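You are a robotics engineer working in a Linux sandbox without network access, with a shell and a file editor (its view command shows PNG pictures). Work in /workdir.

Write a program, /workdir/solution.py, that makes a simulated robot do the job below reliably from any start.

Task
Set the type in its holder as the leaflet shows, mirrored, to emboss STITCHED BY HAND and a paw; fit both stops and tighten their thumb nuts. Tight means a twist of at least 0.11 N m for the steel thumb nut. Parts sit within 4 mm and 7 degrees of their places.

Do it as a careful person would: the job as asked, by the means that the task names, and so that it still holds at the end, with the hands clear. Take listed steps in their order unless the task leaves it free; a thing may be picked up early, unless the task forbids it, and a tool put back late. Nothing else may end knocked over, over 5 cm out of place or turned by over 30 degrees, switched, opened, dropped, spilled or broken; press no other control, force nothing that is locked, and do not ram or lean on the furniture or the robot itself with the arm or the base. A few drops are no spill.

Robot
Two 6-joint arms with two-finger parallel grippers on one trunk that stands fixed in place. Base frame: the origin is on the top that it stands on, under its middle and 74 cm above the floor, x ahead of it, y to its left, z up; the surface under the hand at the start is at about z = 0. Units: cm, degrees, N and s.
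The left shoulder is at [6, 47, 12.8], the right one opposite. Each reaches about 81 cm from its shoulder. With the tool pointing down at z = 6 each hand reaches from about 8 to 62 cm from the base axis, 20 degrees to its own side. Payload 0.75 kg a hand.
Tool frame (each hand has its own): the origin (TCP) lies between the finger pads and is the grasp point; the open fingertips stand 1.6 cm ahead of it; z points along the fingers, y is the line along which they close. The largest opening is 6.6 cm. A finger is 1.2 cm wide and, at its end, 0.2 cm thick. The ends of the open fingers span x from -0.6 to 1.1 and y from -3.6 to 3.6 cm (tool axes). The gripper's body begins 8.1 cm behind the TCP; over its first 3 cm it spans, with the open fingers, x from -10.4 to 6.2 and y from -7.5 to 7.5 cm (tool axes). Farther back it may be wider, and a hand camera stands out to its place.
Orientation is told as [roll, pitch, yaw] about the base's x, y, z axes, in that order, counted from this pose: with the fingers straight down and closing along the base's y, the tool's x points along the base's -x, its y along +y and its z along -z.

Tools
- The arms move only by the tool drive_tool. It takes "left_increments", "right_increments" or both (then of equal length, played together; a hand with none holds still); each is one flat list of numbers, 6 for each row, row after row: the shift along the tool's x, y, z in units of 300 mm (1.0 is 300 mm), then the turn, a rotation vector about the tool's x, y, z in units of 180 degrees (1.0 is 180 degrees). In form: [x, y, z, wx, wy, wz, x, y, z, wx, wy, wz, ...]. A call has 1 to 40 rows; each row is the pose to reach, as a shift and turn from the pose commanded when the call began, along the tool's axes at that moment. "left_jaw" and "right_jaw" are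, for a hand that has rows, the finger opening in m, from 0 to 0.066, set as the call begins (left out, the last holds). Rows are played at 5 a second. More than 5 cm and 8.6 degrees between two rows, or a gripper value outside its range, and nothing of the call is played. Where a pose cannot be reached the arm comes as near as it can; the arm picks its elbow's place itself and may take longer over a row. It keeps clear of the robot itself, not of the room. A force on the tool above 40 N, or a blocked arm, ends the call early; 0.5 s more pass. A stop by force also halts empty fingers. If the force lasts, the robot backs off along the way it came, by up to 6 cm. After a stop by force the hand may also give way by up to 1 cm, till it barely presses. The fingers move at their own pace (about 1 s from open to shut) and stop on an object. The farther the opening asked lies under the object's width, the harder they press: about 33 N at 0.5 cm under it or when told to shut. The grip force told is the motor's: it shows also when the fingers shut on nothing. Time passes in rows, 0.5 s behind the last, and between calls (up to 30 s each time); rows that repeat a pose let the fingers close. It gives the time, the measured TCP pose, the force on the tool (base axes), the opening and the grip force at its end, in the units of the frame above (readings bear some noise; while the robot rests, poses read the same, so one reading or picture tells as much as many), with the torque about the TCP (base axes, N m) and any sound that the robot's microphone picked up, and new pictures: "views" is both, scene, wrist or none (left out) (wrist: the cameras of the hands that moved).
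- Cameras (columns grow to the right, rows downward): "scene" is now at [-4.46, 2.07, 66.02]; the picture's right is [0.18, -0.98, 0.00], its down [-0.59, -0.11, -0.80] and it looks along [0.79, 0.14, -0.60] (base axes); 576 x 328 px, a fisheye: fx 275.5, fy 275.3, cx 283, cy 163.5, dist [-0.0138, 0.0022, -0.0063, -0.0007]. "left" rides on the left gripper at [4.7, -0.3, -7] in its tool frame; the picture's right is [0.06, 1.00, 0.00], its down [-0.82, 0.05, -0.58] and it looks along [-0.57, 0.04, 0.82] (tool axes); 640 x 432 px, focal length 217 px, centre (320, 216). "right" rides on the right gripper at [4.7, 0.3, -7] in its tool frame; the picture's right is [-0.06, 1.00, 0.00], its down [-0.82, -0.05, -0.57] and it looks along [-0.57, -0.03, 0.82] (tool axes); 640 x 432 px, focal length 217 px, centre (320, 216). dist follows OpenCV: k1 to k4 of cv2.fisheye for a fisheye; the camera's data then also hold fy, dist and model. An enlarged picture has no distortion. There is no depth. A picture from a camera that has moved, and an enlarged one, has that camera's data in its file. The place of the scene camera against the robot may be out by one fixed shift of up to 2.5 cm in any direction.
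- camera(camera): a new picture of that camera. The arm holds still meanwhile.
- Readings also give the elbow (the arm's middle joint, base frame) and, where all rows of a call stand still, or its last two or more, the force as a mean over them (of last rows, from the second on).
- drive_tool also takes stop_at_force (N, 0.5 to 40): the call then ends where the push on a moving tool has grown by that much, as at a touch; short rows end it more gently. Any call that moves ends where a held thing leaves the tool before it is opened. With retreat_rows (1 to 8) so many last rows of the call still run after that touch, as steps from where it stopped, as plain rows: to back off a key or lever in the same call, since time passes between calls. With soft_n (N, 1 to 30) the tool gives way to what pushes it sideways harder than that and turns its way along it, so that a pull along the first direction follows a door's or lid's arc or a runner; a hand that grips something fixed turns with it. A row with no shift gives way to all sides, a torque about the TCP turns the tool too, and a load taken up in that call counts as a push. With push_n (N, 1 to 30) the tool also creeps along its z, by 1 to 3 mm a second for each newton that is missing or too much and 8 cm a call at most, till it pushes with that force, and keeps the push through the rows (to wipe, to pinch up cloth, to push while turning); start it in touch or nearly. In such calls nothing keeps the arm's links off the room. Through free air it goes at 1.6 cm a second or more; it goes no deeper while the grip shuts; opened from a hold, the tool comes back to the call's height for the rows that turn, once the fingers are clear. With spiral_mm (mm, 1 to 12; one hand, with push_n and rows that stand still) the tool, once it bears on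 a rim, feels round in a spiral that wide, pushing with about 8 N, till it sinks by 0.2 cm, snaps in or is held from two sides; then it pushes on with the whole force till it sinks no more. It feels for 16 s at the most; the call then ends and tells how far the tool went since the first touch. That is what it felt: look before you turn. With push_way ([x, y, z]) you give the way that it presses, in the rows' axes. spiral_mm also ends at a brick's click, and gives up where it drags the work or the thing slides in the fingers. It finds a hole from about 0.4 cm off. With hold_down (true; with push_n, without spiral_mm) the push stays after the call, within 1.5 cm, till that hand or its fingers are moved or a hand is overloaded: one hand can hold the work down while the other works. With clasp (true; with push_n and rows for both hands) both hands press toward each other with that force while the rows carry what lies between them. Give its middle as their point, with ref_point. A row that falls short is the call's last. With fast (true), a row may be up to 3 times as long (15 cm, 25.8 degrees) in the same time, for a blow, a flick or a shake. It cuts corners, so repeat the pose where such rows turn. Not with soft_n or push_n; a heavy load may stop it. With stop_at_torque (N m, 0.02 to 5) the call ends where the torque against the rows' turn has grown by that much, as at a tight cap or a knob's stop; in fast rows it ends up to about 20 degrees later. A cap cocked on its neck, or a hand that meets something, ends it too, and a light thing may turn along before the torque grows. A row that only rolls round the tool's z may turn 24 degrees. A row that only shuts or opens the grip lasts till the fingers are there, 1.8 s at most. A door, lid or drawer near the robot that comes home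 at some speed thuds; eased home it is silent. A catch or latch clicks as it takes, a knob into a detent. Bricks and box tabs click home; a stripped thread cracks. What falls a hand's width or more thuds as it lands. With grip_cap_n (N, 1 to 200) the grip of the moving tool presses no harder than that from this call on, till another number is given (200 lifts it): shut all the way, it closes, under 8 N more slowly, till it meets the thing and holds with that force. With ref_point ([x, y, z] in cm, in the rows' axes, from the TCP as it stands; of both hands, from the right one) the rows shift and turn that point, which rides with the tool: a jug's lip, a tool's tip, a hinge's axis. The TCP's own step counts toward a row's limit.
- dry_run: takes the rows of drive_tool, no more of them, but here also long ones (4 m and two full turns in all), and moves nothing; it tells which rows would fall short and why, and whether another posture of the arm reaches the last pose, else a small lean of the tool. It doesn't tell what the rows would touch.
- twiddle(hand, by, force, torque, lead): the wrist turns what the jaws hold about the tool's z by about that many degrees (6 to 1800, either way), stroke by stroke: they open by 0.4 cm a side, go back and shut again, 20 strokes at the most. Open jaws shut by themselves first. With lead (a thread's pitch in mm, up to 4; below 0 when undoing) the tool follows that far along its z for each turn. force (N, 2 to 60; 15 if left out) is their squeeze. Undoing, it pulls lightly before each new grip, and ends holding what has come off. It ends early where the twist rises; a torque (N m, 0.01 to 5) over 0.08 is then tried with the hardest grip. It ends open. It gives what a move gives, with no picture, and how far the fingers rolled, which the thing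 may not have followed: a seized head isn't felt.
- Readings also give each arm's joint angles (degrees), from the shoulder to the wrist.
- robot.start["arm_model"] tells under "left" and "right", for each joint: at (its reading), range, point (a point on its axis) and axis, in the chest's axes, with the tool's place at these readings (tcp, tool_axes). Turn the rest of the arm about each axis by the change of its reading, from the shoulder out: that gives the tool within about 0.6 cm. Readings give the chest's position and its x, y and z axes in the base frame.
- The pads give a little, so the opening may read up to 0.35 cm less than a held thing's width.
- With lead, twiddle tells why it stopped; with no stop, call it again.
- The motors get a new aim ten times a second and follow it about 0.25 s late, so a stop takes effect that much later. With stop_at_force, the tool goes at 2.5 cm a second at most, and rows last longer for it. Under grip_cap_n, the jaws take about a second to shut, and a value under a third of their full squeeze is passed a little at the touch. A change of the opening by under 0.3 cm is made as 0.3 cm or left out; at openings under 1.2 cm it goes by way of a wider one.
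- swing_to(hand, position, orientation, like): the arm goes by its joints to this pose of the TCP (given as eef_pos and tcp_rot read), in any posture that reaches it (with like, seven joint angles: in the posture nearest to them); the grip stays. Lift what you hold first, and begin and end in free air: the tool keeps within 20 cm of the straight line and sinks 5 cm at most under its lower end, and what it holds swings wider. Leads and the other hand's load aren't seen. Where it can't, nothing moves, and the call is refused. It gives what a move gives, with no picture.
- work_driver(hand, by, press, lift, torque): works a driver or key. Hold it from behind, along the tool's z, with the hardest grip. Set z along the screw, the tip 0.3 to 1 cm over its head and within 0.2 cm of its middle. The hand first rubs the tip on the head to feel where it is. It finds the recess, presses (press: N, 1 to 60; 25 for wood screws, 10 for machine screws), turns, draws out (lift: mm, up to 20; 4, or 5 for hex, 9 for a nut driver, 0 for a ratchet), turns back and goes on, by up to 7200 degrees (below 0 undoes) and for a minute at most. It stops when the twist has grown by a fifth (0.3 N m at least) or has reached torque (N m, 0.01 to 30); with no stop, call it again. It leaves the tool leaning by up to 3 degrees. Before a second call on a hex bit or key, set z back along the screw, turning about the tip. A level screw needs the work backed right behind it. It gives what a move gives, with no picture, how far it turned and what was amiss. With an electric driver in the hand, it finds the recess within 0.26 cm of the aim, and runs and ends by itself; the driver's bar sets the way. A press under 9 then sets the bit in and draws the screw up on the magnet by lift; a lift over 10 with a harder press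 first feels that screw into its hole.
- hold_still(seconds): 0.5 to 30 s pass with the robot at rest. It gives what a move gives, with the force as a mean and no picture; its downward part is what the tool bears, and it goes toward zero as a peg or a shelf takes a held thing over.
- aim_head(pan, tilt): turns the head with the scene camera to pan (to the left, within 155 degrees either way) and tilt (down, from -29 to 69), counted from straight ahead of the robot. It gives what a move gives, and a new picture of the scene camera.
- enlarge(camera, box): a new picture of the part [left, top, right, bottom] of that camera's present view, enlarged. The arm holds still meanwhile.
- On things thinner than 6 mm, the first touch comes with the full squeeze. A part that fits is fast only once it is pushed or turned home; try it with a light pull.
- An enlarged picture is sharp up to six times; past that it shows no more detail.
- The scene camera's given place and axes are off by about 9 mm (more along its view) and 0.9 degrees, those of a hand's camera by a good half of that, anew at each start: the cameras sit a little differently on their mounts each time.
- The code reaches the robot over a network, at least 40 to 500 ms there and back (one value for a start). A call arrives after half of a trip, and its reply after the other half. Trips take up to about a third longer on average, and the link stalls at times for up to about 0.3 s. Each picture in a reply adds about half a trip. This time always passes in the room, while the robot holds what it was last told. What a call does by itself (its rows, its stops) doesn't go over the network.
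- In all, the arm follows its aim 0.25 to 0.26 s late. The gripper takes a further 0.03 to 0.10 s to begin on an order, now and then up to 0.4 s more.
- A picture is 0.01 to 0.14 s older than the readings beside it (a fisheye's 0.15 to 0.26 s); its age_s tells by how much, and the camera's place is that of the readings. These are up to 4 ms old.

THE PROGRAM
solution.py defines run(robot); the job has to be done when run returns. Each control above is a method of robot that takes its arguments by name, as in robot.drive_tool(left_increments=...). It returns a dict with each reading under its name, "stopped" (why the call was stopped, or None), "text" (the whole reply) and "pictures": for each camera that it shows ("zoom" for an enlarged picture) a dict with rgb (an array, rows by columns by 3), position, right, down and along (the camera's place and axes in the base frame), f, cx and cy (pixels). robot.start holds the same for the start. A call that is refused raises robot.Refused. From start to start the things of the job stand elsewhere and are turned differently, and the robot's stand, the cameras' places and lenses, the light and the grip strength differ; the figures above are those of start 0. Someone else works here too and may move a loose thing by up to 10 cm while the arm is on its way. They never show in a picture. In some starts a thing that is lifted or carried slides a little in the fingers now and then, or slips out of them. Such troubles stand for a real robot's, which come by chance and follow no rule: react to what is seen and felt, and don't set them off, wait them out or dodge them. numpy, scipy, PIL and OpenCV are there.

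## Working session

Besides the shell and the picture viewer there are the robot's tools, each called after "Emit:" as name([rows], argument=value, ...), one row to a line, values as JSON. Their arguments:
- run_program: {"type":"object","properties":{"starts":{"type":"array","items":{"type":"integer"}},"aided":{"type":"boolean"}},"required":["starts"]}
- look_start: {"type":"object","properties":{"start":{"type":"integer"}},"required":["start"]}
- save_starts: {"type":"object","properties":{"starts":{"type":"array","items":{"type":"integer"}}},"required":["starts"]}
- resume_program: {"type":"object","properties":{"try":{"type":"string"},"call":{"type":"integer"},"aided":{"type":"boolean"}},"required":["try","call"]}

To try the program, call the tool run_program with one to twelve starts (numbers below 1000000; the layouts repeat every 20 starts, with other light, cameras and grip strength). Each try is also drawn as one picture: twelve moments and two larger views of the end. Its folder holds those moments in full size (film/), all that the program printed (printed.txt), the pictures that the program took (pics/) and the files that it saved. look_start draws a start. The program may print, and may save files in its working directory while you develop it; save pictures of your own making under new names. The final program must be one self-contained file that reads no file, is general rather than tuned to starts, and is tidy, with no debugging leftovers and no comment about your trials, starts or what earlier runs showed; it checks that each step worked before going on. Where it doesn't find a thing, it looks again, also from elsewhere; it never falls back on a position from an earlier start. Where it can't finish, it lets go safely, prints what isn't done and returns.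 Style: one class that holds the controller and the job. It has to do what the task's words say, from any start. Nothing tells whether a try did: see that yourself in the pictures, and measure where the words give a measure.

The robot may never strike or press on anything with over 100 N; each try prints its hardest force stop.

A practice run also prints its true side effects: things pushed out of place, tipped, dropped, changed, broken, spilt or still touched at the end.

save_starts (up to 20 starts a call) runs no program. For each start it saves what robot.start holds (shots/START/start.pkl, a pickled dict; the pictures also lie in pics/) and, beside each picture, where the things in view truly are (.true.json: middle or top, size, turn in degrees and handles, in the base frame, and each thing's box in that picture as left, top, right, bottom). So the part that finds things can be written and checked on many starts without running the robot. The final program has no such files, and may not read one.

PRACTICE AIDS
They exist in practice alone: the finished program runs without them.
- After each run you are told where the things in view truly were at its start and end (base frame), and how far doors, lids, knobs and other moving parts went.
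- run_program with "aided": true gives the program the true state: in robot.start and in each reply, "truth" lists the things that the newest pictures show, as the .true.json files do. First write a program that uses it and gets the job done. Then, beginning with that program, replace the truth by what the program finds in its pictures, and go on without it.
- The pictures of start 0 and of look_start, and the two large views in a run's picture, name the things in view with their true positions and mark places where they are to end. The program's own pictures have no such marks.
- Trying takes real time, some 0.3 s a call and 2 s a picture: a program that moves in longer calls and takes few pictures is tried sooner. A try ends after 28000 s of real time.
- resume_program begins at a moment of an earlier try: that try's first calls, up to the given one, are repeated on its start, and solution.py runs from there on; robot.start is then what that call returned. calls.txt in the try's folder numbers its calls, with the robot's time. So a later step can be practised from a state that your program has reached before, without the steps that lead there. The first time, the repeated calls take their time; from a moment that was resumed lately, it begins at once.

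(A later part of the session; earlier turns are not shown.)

```bash
cd /workdir; cat src/c_arm.py src/d_calibrate.py
```

```text
JOINTS = [0, 1, 3, 4, 5, 6]
CRUISE, WRIST, STRETCH, ROLL, TIGHT = 7.5, 20, 60.45, 168, .11
STATIONS = ((30.5, 38), (43, 38), (42, 16), (30.5, 16))
FURTHER_STATIONS = ((17, 10), (19, 28), (32, 47), (45, 45), (45, 27), (33, 27), (39, 6), (28, 6))


def raised(hand):
    """A pose of the hand lifted to where a load passes over all the parts."""
    return shift(z=max(CRUISE - hand[2, 3], 0)) @ hand


class Typesetter:
    """The controller of both arms, what their cameras have seen, and the job."""

    def __init__(self, robot):
        self.robot = robot
        self.arms = [self.make_arm('left', 1), self.make_arm('right', -1)]
        self.take(robot.start)
        self.busy = self.arms[0]
        self.holder, self.places, self.proofread = None, layout(), False
        self.sightings, self.furniture, self.parts, self.leads = [], [], [], []
        self.failed_grips, self.draws, self.setbacks = [], 0, 0
        self.random = np.random.default_rng(0)

    # ------------------------------------------------------------ kinematics

    def make_arm(self, name, side):
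        start = self.robot.start
        spec, picture = start['arm_model'][name], start['pictures'][name]
        chest = np.array(start['chest position'])
        axes = np.array(spec['axis'])[JOINTS]
        camera = Rotation.from_matrix(np.c_[picture['right'], picture['down'], picture['along']])
        return Record(
            name=name, side=side, rest=np.array(spec['at'])[JOINTS],
            limits=np.array(spec['range'])[JOINTS].T,
            points=np.array(spec['point'])[JOINTS] + chest,
            axes=axes / np.linalg.norm(axes, axis=1)[:, None],
            tool=pose(Rotation.from_matrix(np.transpose(spec['tool_axes'])).as_matrix(),
                      spec['tcp'] + chest),
            lens=Record(f=picture['f'], centre=np.array([picture['cx'], picture['cy']]),
                        size=np.array(picture['rgb'].shape[1::-1])),
            mount=inverse(self.read_pose(start, name)) @ pose(camera.as_matrix(), picture['position']),
            sense=np.sign(axes[5] @ spec['tool_axes'][2]),
            zero=np.zeros(6), way=np.ones(6), bias=np.zeros(6), slack=np.ones(6),
            cast=np.zeros(2), aim=None, jaw=6.6, load=None)

    @staticmethod
    def read_pose(reply, name):
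        rot = Rotation.from_euler('xyz', reply[name + '_tcp_rot'], degrees=True).as_matrix()
        return pose(rot, reply[name + '_eef_pos']) @ DOWN

    @staticmethod
    def forward(arm, angles):
        """The tool's pose at these joint angles, and its motion for a degree of each joint."""
        chain, axes, points = np.eye(4), [], []
        for axis, point, angle in zip(arm.axes, arm.points, np.radians(angles - arm.rest)):
            axes.append(chain[:3, :3] @ axis)
            points.append(carry(chain, point))
            rot = cv2.Rodrigues(axis * angle)[0]
            chain = chain @ pose(rot, point - rot @ point)
        tool = chain @ arm.tool
        return tool, np.radians(np.c_[np.cross(axes, tool[:3, 3] - points), axes].T)

    def solve(self, arm, goal, angles):
        """Joint angles near the given ones that bring the tool to the goal, or None."""
        for _ in range(25):
            tool, motion = self.forward(arm, angles)
            miss = np.r_[goal[:3, 3] - tool[:3, 3], untwist(goal @ inverse(tool))[3:]]
            if np.abs(miss).max() < 2e-4:
                return angles
            step = np.linalg.lstsq(motion, miss, rcond=1e-9)[0]
            angles = angles + step * min(1, 20 / np.abs(step).max())
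        return None

    def posture(self, arm, goal, margin=0.):
        """The elbow-up joint angles for a pose, or None; a margin of 1 keeps well inside the arm's range."""
        wrist = carry(goal, (0, 0, -WRIST)) - arm.points[1]
        if not 14 + margin < np.linalg.norm(wrist) < STRETCH - .6 * margin:
            return None
        waist = -arm.side * np.degrees(np.arctan2(wrist[1], wrist[0]))
        roll = waist + arm.side * heading(goal @ DOWN)
        angles = self.solve(arm, goal, np.array([waist, 10, 90, 0, 80, roll]))
        if angles is None:
            return None
        angles[5] = (angles[5] - arm.zero[5] + 180) % 360 - 180 + arm.zero[5]
        room = np.minimum(angles - arm.zero - arm.limits[0], arm.limits[1] - angles + arm.zero)
        return angles if min(*room, angles[4] - 7) > 1 + 7 * margin else None

    @staticmethod
    def above(arm, hand):
        """The raised pose of a hand, drawn in as far as the arm's length needs."""
        wrist = carry(raised(hand), (0, 0, -WRIST)) - arm.points[1]
        share = np.sqrt(max((STRETCH - .1) ** 2 - wrist[2] ** 2, 0)) / np.hypot(*wrist[:2])
        return shift(*wrist[:2] * min(share - 1, 0)) @ raised(hand)

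    def nearer_arm(self, point):
        return min(self.arms, key=lambda arm: distance(arm.points[1], point))

    def take(self, reply):
        """Note where a reply says that the arms are."""
        for arm in self.arms:
            rounded = np.array(reply[arm.name + '_joint angles'])[JOINTS]
            exact = self.solve(arm, self.read_pose(reply, arm.name), rounded)
            arm.read = exact if exact is not None and np.abs(exact - rounded).max() < .5 else rounded
            arm.gap = reply[arm.name + '_finger_gap']
            arm.twist = -self.read_pose(reply, arm.name)[:3, 2] @ reply[arm.name + '_wrist_torque']
        return reply

    def tool(self, arm):
        return self.forward(arm, arm.read + arm.zero)[0]

    # ------------------------------------------------------------ motion

    def lag(self, arm, angles):
        """How far each joint rests from its command: sag under gravity, and friction's dead band."""
        tool = self.forward(arm, angles)[0]
        out = np.linalg.norm((carry(tool, (0, 0, -15)) - arm.points[1])[:2])
        sag = np.array([0, .029 * out, .3, 0, 0, 0])
        band = np.array([.18, .3 + .018 * out, .48, .2, .32, .2])
        return sag + arm.bias - arm.way * band * arm.slack

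    def swing(self, arm, angles):
        """Go through free air by an absolute command, after which the commanded pose is known."""
        aim = angles - arm.zero
        goal = self.forward(arm, aim)[0] @ DOWN
        self.take(self.robot.swing_to(
            hand=arm.name, position=goal[:3, 3].tolist(), like=np.insert(aim, 2, 0).tolist(),
            orientation=Rotation.from_matrix(goal[:3, :3]).as_euler('xyz', degrees=True).tolist()))
        arm.aim, arm.bias = aim, np.zeros(6)

    def line(self, arm, angles, goal, pace):
        """Joint angles, row by row, that ease the tool along a straight line to the goal."""
        end = self.posture(arm, goal)
        if end is None:
            raise RuntimeError('a pose is out of reach')
        start = self.forward(arm, angles)[0]
        length = max(np.linalg.norm(goal[:3, 3] - start[:3, 3]) / pace,
                     np.abs(end - angles).max() / (2 * pace + 2))
        count = int(np.ceil(length + min(length, 1)))
        steps = np.minimum(np.minimum(np.arange(count) + 1, count - np.arange(count)), 2)
        path = []
        for part in np.cumsum(steps)[:-1] / steps.sum():
            guess = angles + part * (end - angles)
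            between = self.forward(arm, guess)[0]
            between[:3, 3] = start[:3, 3] + part * (goal[:3, 3] - start[:3, 3])
            exact = self.solve(arm, between, guess)
            path.append(guess if exact is None else exact)
        return path + [end]

    def move(self, arm, *goals, pace=3.8, jaw=None, touching=False):
        """Lead the tool through these poses, commanding each joint across its dead band."""
        first = last = arm.read + arm.zero
        path = [first]
        for goal in goals:
            path += self.line(arm, path[-1], goal, pace)
        aims = [arm.aim]
        for angles in path[1:]:
            turning = np.abs(angles - last) > .04
            arm.way = np.where(turning, np.sign(angles - last), arm.way)
            last = np.where(turning, angles, last)
            aim = angles - arm.zero - self.lag(arm, angles)
            row = untwist(inverse(self.forward(arm, aims[-1])[0]) @ self.forward(arm, aim)[0])
            pieces = int(max(np.linalg.norm(row[:3]) / 4.8, np.linalg.norm(row[3:]) / .145)) + 1
            aims += list(np.linspace(aims[-1], aim, pieces + 1)[1:])
        self.play(arm, aims[1:], jaw)
        if not touching:
            miss = np.clip(arm.read + arm.zero - path[-1], -.6, .6) * (np.abs(path[-1] - first) > .25)
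            arm.bias += .3 * miss
            arm.slack = np.clip(arm.slack - .1 * miss * arm.way, .5, 2.5)

    def settle(self, arm, goal, within):
        """Move to a pose again for as long as the hand rests farther from it than this; return its miss."""
        for _ in range(4):
            miss = (self.tool(arm) - goal)[:3, 3]
            if (abs(miss) < within).all():
                break
            self.move(arm, goal, touching=miss[2] > .5)
        return (self.tool(arm) - goal)[:3, 3]

    def play(self, arm, aims, jaw=None):
        """Send joint commands as rows of the tool; after a stop the command is only roughly known."""
        if jaw is not None:
            arm.jaw = jaw
        for k in range(0, len(aims), 40):
            origin = inverse(self.forward(arm, arm.aim)[0])
            rows = [untwist(origin @ self.forward(arm, aim)[0]) / np.repeat([30, np.pi], 3)
                    for aim in aims[k:k + 40]]
            reply = self.take(self.robot.drive_tool(**{
                arm.name + '_increments': np.ravel(rows).tolist(), arm.name + '_jaw': arm.jaw / 100}))
            arm.aim = aims[k:k + 40][-1]
            if reply['stopped'] or np.abs(arm.aim - arm.read)[:5].max() > 12:
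                arm.aim = arm.read.copy()
                raise RuntimeError(reply['stopped'] or 'the %s arm does not follow' % arm.name)

    def set_jaw(self, arm, opening):
        self.play(arm, [arm.aim], opening)

    # ------------------------------------------------------------ pictures

    def camera(self, arm):
        return self.tool(arm) @ arm.mount

    def picture(self, arm, middle=None, zoom=1.):
        """A picture of the hand's camera, enlarged round a pixel if one is given."""
        if middle is None or zoom < 1.15:
            taken = self.robot.camera(camera=arm.name)['pictures'][arm.name]
        else:
            half = arm.lens.size / 2 / min(zoom, 6)
            middle = np.clip(middle, half, arm.lens.size - half)
            taken = self.robot.enlarge(
                camera=arm.name, box=[int(round(v)) for v in (*(middle - half), *(middle + half))])
            taken = taken['pictures']['zoom']
        return Record(rgb=taken['rgb'], f=taken['f'], centre=np.array([taken['cx'], taken['cy']]),
                      camera=self.camera(arm), cast=arm.cast, blurred={})

    def close_up(self, arm, point, span):
        """A picture that shows about `span` cm round a point."""
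        local = carry(inverse(self.camera(arm)), point)
        pixels = span * arm.lens.f * np.linalg.norm(local) / local[2] ** 2
        return self.picture(arm, project(arm.lens, local), arm.lens.size[1] / pixels)

    def overlook(self, arm, point, height, yaw=0., back=0.):
        """A reachable tool pose whose camera sees the point from this height, clear of the fingers."""
        inward = (arm.points[1] - point) * [1, 1, 0]
        inward /= np.linalg.norm(inward)
        for extra, aside in product((*range(0, 30, 3), -5, -10), (0, 60, -60)):
            eye = point + [0, 0, height] + (back + extra) * inward
            hand = turn('z', yaw + aside) @ DOWN
            ray, want = hand[:3, :3] @ [-.17, 0, .985], (point - eye) / np.linalg.norm(point - eye)
            hand = twist(np.r_[0, 0, 0, np.cross(ray, want)]) @ hand
            hand[:3, 3] = eye - hand[:3, :3] @ arm.mount[:3, 3]
            if self.posture(arm, hand, .5) is not None and self.clearance(hand, 6.6) > 1:
                return hand
        raise RuntimeError('there is no way to look at %s' % np.round(point))

    def roll(self, arm, degrees):
        """Turn the hand clockwise about its own axis, as far as the wrist allows; return the twist read."""
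        end = np.r_[arm.aim[:5], np.clip(arm.aim[5] + arm.sense * degrees, -ROLL, ROLL)]
        count = int(abs(end - arm.aim)[5] / 23) + 1
        self.play(arm, list(np.linspace(arm.aim, end, count + 1)[1:]))
        return arm.twist

    def slacken(self, arm, sinking=0.):
        """Command the middle of each joint's dead band, or for a sinking hand the edge of the shoulder's."""
        arm.way = np.array([0, sinking, 0, 0, 0, 0])
        self.play(arm, [arm.read - self.lag(arm, arm.read + arm.zero)])

    def regain(self, arm):
        """Rise from wherever a stop has left the hand, and command it absolutely again."""
        for _ in range(3):
            with suppress(RuntimeError, self.robot.Refused):
                self.move(arm, self.above(arm, shift(z=.5) @ self.tool(arm)), pace=2, touching=True)
                break
        self.swing(arm, arm.read + arm.zero - self.lag(arm, arm.read + arm.zero))

    # ------------------------------------------------------------ calibration

    def calibrate_mount(self, arm):
        """Find where the camera truly sits on the hand from the outlines of the fingers."""
        lever = np.eye(6)
        lever[:3, :3] = lever[3:, 3:] = arm.mount[:3, :3]
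        lever[:3, 3:] = np.cross(arm.mount[:3, 3], arm.mount[:3, :3].T).T
        looseness = lever @ np.diag([.5, .5, .7, .01, .01, .01]) ** 2 @ lever.T
        looks = []
        for jaw, zoom, reach in ((6.6, 1, .8), (6.6, 2, .3), (4.2, 3, .2), (2.2, 3, .2), (3.2, 2, .1)):
            if jaw != arm.jaw:
                self.set_jaw(arm, jaw)
                self.take(self.robot.hold_still(seconds=.5))
            view = self.picture(arm, arm.lens.centre, zoom)
            if zoom == 1:
                arm.cast = colour_cast(view.rgb[:len(view.rgb) // 2])
            view.camera, view.rgb = np.eye(4), np.minimum(view.rgb, 110)
            looks.append((view, finger_model(arm.gap), reach))
        for offset in [np.zeros(3), *np.random.default_rng(0).normal(0, (.4, .4, .7), (40, 3))]:
            hand, prior, covers = shift(*offset) @ inverse(arm.mount), looseness, []
            for view, fingers, reach in looks:
                found = fit(view, fingers, hand, prior, reach=reach, tries=60)
                hand, prior, covers = found.pose, 1.5 * found.cov, covers + [found.cover]
            if np.mean(covers) > .75:
                arm.mount = inverse(hand)
                return
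        raise RuntimeError('the %s camera does not make out its fingers' % arm.name)

    def spot_holder(self, arm):
        """Find the holder anywhere in front of the robot, and which way round it lies."""
        x, y = self.random.normal((29, 4 * arm.side), 1)
        self.travel(arm, shift(x, y, 21) @ turn('y', -8) @ DOWN, 6.6)
        evidence = chart([self.picture(arm)], 1.2, lambda red, blue: np.sign(blue + .1))
        evidence[:, int((47 - BENCH[0] + BENCH_HALF[0]) * CHART_SCALE):] = 0
        guess = best_rectangle(evidence, (19, 9.4), range(0, 180, 5))
        guesses = [guess @ turn('z', yaw) @ shift(x) for yaw in (0, 180) for x in (-1.2, 0, 1.2)]
        if self.holder is not None:
            guesses.append(self.holder)
        found = search(self.close_up(arm, guess[:3, 3], 24), self.lettered(), guesses,
                       spread(1., 1., 3, 4), self.in_hand(arm), 1.5, 150)
        if found.cover < .35:
            raise RuntimeError('the holder is not to be seen')
        self.holder = level(found.pose)

    def sight(self, sighting, doubt):
        """Measure the holder in a kept picture, starting from the present calibration."""
        arm, view = sighting.arm, sighting.view
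        hand = self.forward(arm, sighting.read + arm.zero)[0]
        view.camera = hand @ arm.mount
        found = search(view, HOLDER, [self.holder @ shift(doubt * x) for x in (-1.2, 0, 1.2)],
                       doubt ** 2 * spread(1., 1., 3, 4), [(finger_model(6.6), hand)], 1.5 * doubt, 100)
        sighting.seen = inverse(view.camera) @ found.pose
        error = 4 * found.cov + spread(.06, .06, .12, .12)
        sighting.weight = np.linalg.cholesky(np.linalg.inv(error)).T * (found.cover > .4)

    def adjust_zeros(self):
        """Find the joints' zero errors that best explain all sightings of the holder."""
        def misses(x):
            zeros, holder = {'left': x[:6], 'right': x[6:12]}, shift(*x[12:14]) @ turn('z', x[14])
            out = [x[:12] / np.tile([1.2, .6, .6, 2.5, 1.5, 2.5], 2)]
            for s in self.sightings:
                camera = self.forward(s.arm, s.read + zeros[s.arm.name])[0] @ s.arm.mount
                out.append(s.weight @ untwist(inverse(camera @ s.seen) @ holder))
            return np.concatenate(out)

        x = np.r_[self.arms[0].zero, self.arms[1].zero, self.holder[:2, 3], heading(self.holder)]
        result = least_squares(misses, x, loss='soft_l1', f_scale=2, max_nfev=15)
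        self.arms[0].zero, self.arms[1].zero = result.x[:6], result.x[6:12]
        self.holder = shift(*result.x[12:14]) @ turn('z', result.x[14])

    def calibrate_joints(self, arm):
        """Look at the holder from all round to learn by how much the joints' readings are off."""
        views = ((26, 0, 0), (18, -60, 0), (18, 60, 0), (17, 0, 14), (30, 40, 18), (17, -40, 9))
        sightings = []
        for (height, yaw, back), doubt in zip(views, (1, 1, .7, .4, .4, .4)):
            self.move(arm, self.overlook(arm, self.holder[:3, 3] + [0, 0, 1], height, yaw, back))
            sightings.append(Record(arm=arm, read=arm.read, view=self.close_up(arm, self.holder[:3, 3], 21)))
            self.sight(sightings[-1], doubt)
            self.sightings.append(sightings[-1])
            self.adjust_zeros()
        for doubt in (.4, .25):
            for sighting in sightings:
                self.sight(sighting, doubt)
            self.adjust_zeros()
```

```bash
cd /workdir; cat src/e_survey.py src/f_plan.py src/h_job.py
```

```text
    # ------------------------------------------------------------ what stands where

    def pieces(self, but=None):
        """The model and the pose of each part, loose or in its place."""
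        return ([(PARTS[part.kind], part.pose) for part in self.parts if part is not but]
                + [(PARTS[place.kind], self.holder @ place.found) for place in self.places
                   if place.found is not None and place is not but])

    def nuts(self):
        return [(shape, where) for shape, where in self.pieces() if shape is PARTS['nut']]

    def lettered(self):
        """The holder's model with the outlines of the letters that are set in it."""
        return model(HOLDER.bodies, [(carry(place.pose, line), 1) for place in self.places
                                     if place.done and place.kind in GLYPHS for line in glyph(place.kind)])

    def fixtures(self):
        return [(TRUNK, np.eye(4)), (HOLDER, self.holder)] + self.furniture

    def in_hand(self, arm):
        """What hides things from a hand's camera: the fingers and their load."""
        hand = self.tool(arm)
        held = [(PARTS[arm.load.kind], hand @ inverse(arm.load.grip))] if arm.load else []
        return [(finger_model(arm.gap), hand)] + held

    def covers(self, arm, point):
        """What may hide some of a part that lies at a point."""
        others = [(shape, where) for shape, where in self.pieces() if distance(carry(where, shape.middle), point) > .8]
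        return self.in_hand(arm) + around(others + self.fixtures()[1:], point, 4)

    def ground(self, point):
        """The height of the top under a point: that of a board or the holder's bed, or of the mat."""
        return BOARD_TOP * any((shape is BOARD or shape is HOLDER) and depth(shape, where, [(*point[:2], .4)]) < .1
                               for shape, where in self.fixtures())

    def map_furniture(self, views):
        """Find the leaflet's stand and the two boards in the survey's pictures."""
        evidence = chart(views, 0, lambda red, blue: 1. * (blue > -.1) - (red < -.09))
        evidence[:, :int((45 - BENCH[0] + BENCH_HALF[0]) * CHART_SCALE)] = -1
        self.furniture = [(LEAFLET, best_rectangle(evidence, (3, 42), np.arange(-10, 10, .5)) @ shift(-1.5))]
        evidence = chart(views, BOARD_TOP, lambda red, blue: 1. * (red > 0) * (blue < -.12) - (red < -.08) * (blue < 0))
        for side in (1, -1):
            half = evidence * (side * (np.arange(len(evidence)) - len(evidence) / 2) > 0)[:, None]
            board = best_rectangle(half, (27, 25), range(-20, 21))
            for view in views:
                if side * view.camera[1, 3] > 0 and view.camera[0, 3] > board[0, 3]:
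                    board = level(fit(view, BOARD, board, spread(.3, .01, .01, .5), reach=.5).pose)
            self.furniture.append((BOARD, board))

    def examine(self, arm, point):
        """Recognise what lies at a point, if the camera has the whole of it in sight."""
        view, covers = self.close_up(arm, point, 7), self.covers(arm, point)
        part = recognise(view, point, list({self.ground(near) for near in ring(*point, .7, 6)}), covers)
        if part is None or part.score < .6:
            return None
        corners = carry(part.pose, PARTS[part.kind].corners)
        pixels = outline(view, corners)
        into = inverse(covers[0][1])
        if (pixels < 0).any() or (pixels > view.rgb.shape[1::-1]).any() or hidden(
                carry(into, corners), carry(into, view.camera[:3, 3]), covers[0][0].hulls).mean() > .1:
            return None
        return part

    def scan(self, arm, view, near=(30, 0), reach=80):
        """Note the parts in a picture that are not known yet; return the points where something else lies."""
        mask, scale, leads = metal(view), view.f / view.camera[2, 3], []
        doubtful = [part.pose for part in self.parts if part.score < .8]
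        strike_out(mask, view, [(shape, where) for shape, where in self.fixtures()[1:] + self.pieces()
                                if shape is not BOARD and not any(where is other for other in doubtful)]
                   + self.in_hand(arm), .4 * scale)
        mask = cv2.morphologyEx(mask, cv2.MORPH_OPEN, np.ones((int(.2 * scale) + 1,) * 2))
        x, y, _ = on_plane(view, np.indices(mask.shape)[::-1].reshape(2, -1).T, 1.4).T
        inside = ((2 < x) & (x < 60) & (abs(y) < 56) & (distance((x, y), near) < reach)).reshape(mask.shape)
        for _ in range(30):
            density = cv2.GaussianBlur(mask.astype(np.float32), (0, 0), .5 * scale)
            _, most, _, pixel = cv2.minMaxLoc(density * inside)
            if most < .25:
                break
            cv2.circle(mask, pixel, int(scale), 0, -1)
            point = on_plane(view, pixel, 1.4)[0]
            part = self.examine(arm, point) if depth(TRUNK, np.eye(4), [point]) > 3 else False
            if part:
                blank(mask, view, carry(part.pose, PARTS[part.kind].corners), .4 * scale)
                rivals = [other for other in self.parts if distance(centre(other), centre(part)) < 1.2]
                self.note(max(rivals + [part], key=lambda one: one.score))
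            elif part is None and all(distance(point, other) > 2 for other in leads):
                leads.append(point)
        return leads

    def note(self, part):
        """Keep a part in mind instead of whatever was thought to lie there; a nut keeps its way up."""
        for other in [other for other in self.parts if distance(centre(other), centre(part)) < 1.2]:
            if part.kind == other.kind == 'nut' and part.pose[:3, 2] @ other.pose[:3, 2] < -.5:
                part.pose = part.pose @ spun('nut', 'x', 180)
            self.forget(other)
        self.parts.append(part)

    def forget(self, part):
        self.parts = [other for other in self.parts if other is not part]

    # ------------------------------------------------------------ planning

    def clearance(self, hand, gap, but=None):
        """How far the gripper stays from the bench and from what stands on it."""
        gripper = gripper_model(round(gap, 1))
        near = around(self.fixtures() + self.pieces(but), hand[:, 3], 20)
        return min(carry(hand, gripper.corners)[:, 2].min(),
                   *(separation(gripper, hand, shape, where) for shape, where in near))

    def reaches(self, arm, hand):
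        """Whether an arm can come down to a pose from the height at which it travels."""
        return all(self.posture(arm, where, 1) is not None for where in (raised(hand), hand))

    def pick_up(self, arm, part, where, grip):
        """How an arm would take a part with this grip, and the room that it has; None if it cannot reach."""
        hand, width = where @ grip, girth(part.kind, grip)
        tried = any((abs(untwist(inverse(hand) @ other)) < np.repeat([.6, .15], 3)).all()
                    for other in self.failed_grips)
        if tried or hand[2, 2] > -.6 or not self.reaches(arm, hand):
            return None
        for play in (.6, .4, .25):
            room = min(self.clearance(hand, width + 2 * play, part), .6 * play)
            if room > .5 * play:
                break
        return Record(arm=arm, pose=where, grip=grip, opening=width + 2 * play, room=room, goal=None)

    def plan_setting(self, part, place):
        """The best way to take a part straight to its place, or None."""
        if place is None or part.kind != place.kind or lean(part.pose) > 35:
            return None
        options = []
        for arm in self.arms:
            for rank, grip in enumerate(setting_grips(part.kind)):
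                goal = self.holder @ place.pose @ grip
                if not self.reaches(arm, goal) or self.clearance(goal, girth(part.kind, grip) + .4, part) < .1:
                    continue
                for plan in (self.pick_up(arm, part, part.pose @ twin, grip) for twin in twins(part.kind)):
                    if plan and plan.room > .14:
                        roll = abs(self.posture(arm, goal)[5] - self.posture(arm, plan.pose @ grip)[5])
                        away = distance(goal[:, 3], arm.points[1]) + distance(plan.pose[:, 3], arm.points[1])
                        merit = plan.room - roll / 4000 - away / 500 - .05 * rank
                        options.append((merit + self.random.normal(0, .015), plan))
                if part.kind == 'nut':
                    break
        return max(options, key=lambda option: option[0])[1] if options else None

    def free_spots(self, part):
        """Points on the mat and the boards with room round them, the roomiest first."""
        taken = np.vstack([centre(other) for other in self.parts if other is not part]
                          + [carry(self.holder, box(np.linspace(-9, 9, 7), (-4, 0, 4), (0,)))])
        spots = []
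        for x, y in product(range(14, 42, 2), range(-34, 35, 2)):
            heights = {self.ground(point) for point in ring(x, y, 0, 3.5, 6)}
            room = np.linalg.norm(taken[:, :2] - (x, y), axis=1).min()
            if len(heights) == 1 and room > 4.5 and all(distance((x, y), arm.points[1]) > 25 for arm in self.arms):
                spots.append((min(room, 11) - distance((x, y), centre(part)) / 30, (x, y, heights.pop())))
        return [point for _, point in sorted(spots, reverse=True)]

    def put_down(self, arm, part, grip, rest, spots, useful=lambda where: True):
        """A pose at one of the spots in which an arm can set down a part so held, or None."""
        hand, gap = rest @ grip, girth(part.kind, grip) + 1.2
        if hand[2, 2] > -.6 or abs(hand[2, 1]) > .3 or carry(hand, gripper_model(2.).corners)[:, 2].min() < .1:
            return None
        for spot in [spot for spot in spots if distance(spot, arm.points[1]) < 55][:12:3]:
            goals = [shift(*spot) @ turn('z', yaw) @ rest for yaw in range(0, 360, 30)]
            for goal in sorted(goals, key=lambda goal: (goal @ grip)[0, 0]):
                if self.reaches(arm, goal @ grip) and self.clearance(goal @ grip, gap, part) > .1 and useful(goal):
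                    return goal
        return None

    def plan_shift(self, part, spots, rests, least, useful=lambda where: True):
        """A way to set a part down elsewhere in one of these resting poses, with this much room, or None."""
        arms = sorted(self.arms, key=lambda arm: distance(arm.points[1], centre(part)))
        failures = 0
        for grip, arm in product(other_grips(part), arms):
            fitting = [rest for rest in rests if (rest @ grip)[2, 2] < -.6]
            plan = fitting and self.pick_up(arm, part, part.pose, grip)
            for rest in fitting if plan and plan.room >= least and failures < 12 else ():
                plan.goal = self.put_down(arm, part, grip, rest, spots, useful)
                if plan.goal is not None:
                    return plan
                failures += 1
        return None

    def plan(self, part, place):
        """The next step for a part: to its place, or upright, or to where one of these can be done."""
        def promising(where):
            actual, part.pose = part.pose, where
            step = self.plan_shift(part, spots, better, max(least, .12)) or self.plan_setting(part, place)
            part.pose = actual
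            return step is not None

        spots, now = self.free_spots(part), disorder(part.kind, part.pose)
        shared = [spot for spot in spots if all(distance(spot, arm.points[1]) < 55 for arm in self.arms)]
        better = [rest for rest in resting_poses(part.kind) if disorder(part.kind, rest) < now]
        alike = [rest for rest in resting_poses(part.kind) if disorder(part.kind, rest) == now]
        plan = (self.plan_setting(part, place) or self.plan_shift(part, spots, better, .3)
                or self.plan_shift(part, spots, better, .18))
        for least in (.3, .2, .1, 0, -.1, -.2):
            plan = (plan or self.plan_shift(part, spots if better else shared, alike, least, promising)
                    or self.plan_shift(part, spots, better + alike, least))
        if not plan:
            self.failed_grips.clear()
            raise RuntimeError('the fingers cannot get at the %s' % part.kind)
        return plan

    # ------------------------------------------------------------ the job

    def prepare(self):
        """Calibrate both arms, and find the holder, the furniture and the parts."""
        self.sightings, self.parts, self.leads = [], [], []
        for arm in self.arms:
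            arm.zero = np.zeros(6)
            self.swing(arm, self.posture(arm, shift(26, 38 * arm.side, 22) @ DOWN))
        for arm in self.arms:
            self.travel(arm, shift(*self.random.normal((12, 20 * arm.side), .5), 13) @ DOWN)
            self.calibrate_mount(arm)
            self.spot_holder(arm)
            self.map_furniture([self.picture(arm)])
            self.calibrate_joints(arm)
        self.map_furniture([self.picture(arm, (320, 0), 2.3) for arm in self.stations(STATIONS)])
        self.survey(STATIONS)

    def stations(self, points):
        """Take each arm in turn to these points on its side of the bench."""
        for arm in sorted(self.arms, key=lambda arm: arm is not self.busy):
            for x, y in points:
                hand = shift(x, y * arm.side, 23) @ DOWN
                if self.posture(arm, hand, .5) is not None:
                    self.travel(arm, hand, 6.6)
                    yield arm

    def survey(self, points):
        for arm in self.stations(points):
            self.leads += self.scan(arm, self.picture(arm, (320, 0), 2.3))

    def seek(self, place):
        """Look for a missing part: near by at whatever was not made out, then over the whole bench."""
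        self.leads = [point for point in self.leads
                      if all(distance(point, centre(part)) > 1.5 or part.score < .8 for part in self.parts)]
        if self.leads:
            self.inspect(self.leads.pop())
            return
        for part in self.parts:
            part.score = min(part.score, .7)
        self.survey(self.random.normal(FURTHER_STATIONS, 1))
        if not any(part.kind == place.kind for part in self.parts):
            self.leads += [centre(part) for part in self.parts if part.score < .8]
            raise RuntimeError('the %s is not in sight' % place.kind)

    def advance(self, place):
        """Do the next thing that brings the right part nearer to a place."""
        def effort(part):
            far = self.nearer_arm(centre(part)) is not self.nearer_arm(carry(self.holder, place.pose[:3, 3]))
            return lean(part.pose) / 90 + .2 * far - part.score

        if place.found is not None:
            return self.tighten(place)
        strays = [part for part in self.parts if depth(HOLDER, self.holder, [(*centre(part)[:2], .4)]) < 0]
        strays.sort(key=lambda part: centre(part) @ self.holder[:3, 0])
        fitting = [part for part in self.parts if part.kind == place.kind]
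        unread = [part for part in self.parts if part.kind in PLAIN and place.kind in WIDTHS]
        queue = strays + sorted(fitting or unread, key=effort)
        if not queue:
            return self.seek(place)
        part = self.inspect(centre(queue[0]), queue[0])
        if part is None:
            return self.look_round(centre(queue[0]))
        if not strays and part.kind != place.kind and lean(part.pose) < 45:
            return None
        plan = self.plan(part, place if len(strays) < 2 else None)
        self.fetch(part, plan)
        if plan.goal is not None:
            return self.set_aside(plan.arm, plan.goal)
        return {'stop': self.set_stop, 'nut': self.set_nut}.get(place.kind, self.set_type)(plan.arm, place)

    def review(self):
        """Look at the filled places again; return those that are not right even at a second look."""
        wrong = []
        for place in [place for place in self.places if place.found is not None]:
            point, kept = carry(self.holder @ place.pose, PARTS[place.kind].middle), place.found
            for again in range(3):
                if again or distance(self.camera(self.busy)[:, 3], point) > 6:
                    self.visit(point, 15)
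                if self.seated(self.busy, place, .4) or not place.done and place.found is not kept:
                    place.found = place.pose if place.done else place.found
                    break
            else:
                wrong.append(place)
        return wrong

    def free_hand(self):
        """Get the working arm clear, and rid of its load; return the points where a part may now lie."""
        arm = self.busy
        points = [carry(self.tool(arm), (0, 0, TIP))]
        if not self.holds(arm):
            arm.load = None
            self.set_jaw(arm, np.clip(arm.gap + 1, 3.2, 6.6))
        self.regain(arm)
        if self.holds(arm):
            points = [carry(arm.load.origin, (0, 0, TIP))]
            self.put_back(arm)
        arm.load = None
        return points

    def recover(self):
        """After a setback, look again at the holder, at what is in it and at the scene of the trouble."""
        points = self.free_hand()
        self.spot_holder(self.busy)
        for point in points:
            self.look_round(point)
        self.mend()
        if self.places[-3].done and len(self.nuts()) < 2:
            self.search_holder()

    def mend(self):
        """Reopen the places that are not right, as far as no nut holds their row shut."""
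        for place in self.review():
            nut = next(other for other in self.places[-2:] if other.pose[1, 3] == place.pose[1, 3])
            if place is nut and not nut.done:
                nut.found = None
            elif nut.found is None and place.found is not None:
                self.reopen(place)

    def work(self):
        """Take the next step of the job."""
        place = next(place for place in self.places if not place.done)
        if place.kind == 'stop' and not self.proofread:
            self.mend()
            self.proofread = True
        elif self.draws < 5 and not self.workable(level(self.holder), .9):
            self.draw_holder()
        else:
            self.advance(place)

    def finish(self):
        """Let go of everything, look over the work once more and take the hands away."""
        self.free_hand()
        for place in self.review():
            place.done = False
        self.park(self.busy)

    def persist(self, step, times=3):
        """Try a step until it goes without a setback; tell whether it did."""
        for _ in range(times):
            try:
                step()
                return True
            except (RuntimeError, ValueError, IndexError, cv2.error, self.robot.Refused) as setback:
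                print('Setback:', setback)
                self.setbacks += 1
        return False

    def run(self):
        """Fill the places in their order, starting over from what is seen after each setback."""
        if self.persist(self.prepare):
            for _ in range(400):
                if all(place.done for place in self.places) or self.setbacks > 24:
                    break
                if not self.persist(self.work, 1):
                    self.persist(self.recover)
            self.persist(self.finish)
        undone = [place.kind for place in self.places
                  if not place.done or place.kind == 'nut' and place.twist < TIGHT]
        print('Not done: ' + ', '.join(undone) if undone else 'The type is set and both nuts are tight.')
```

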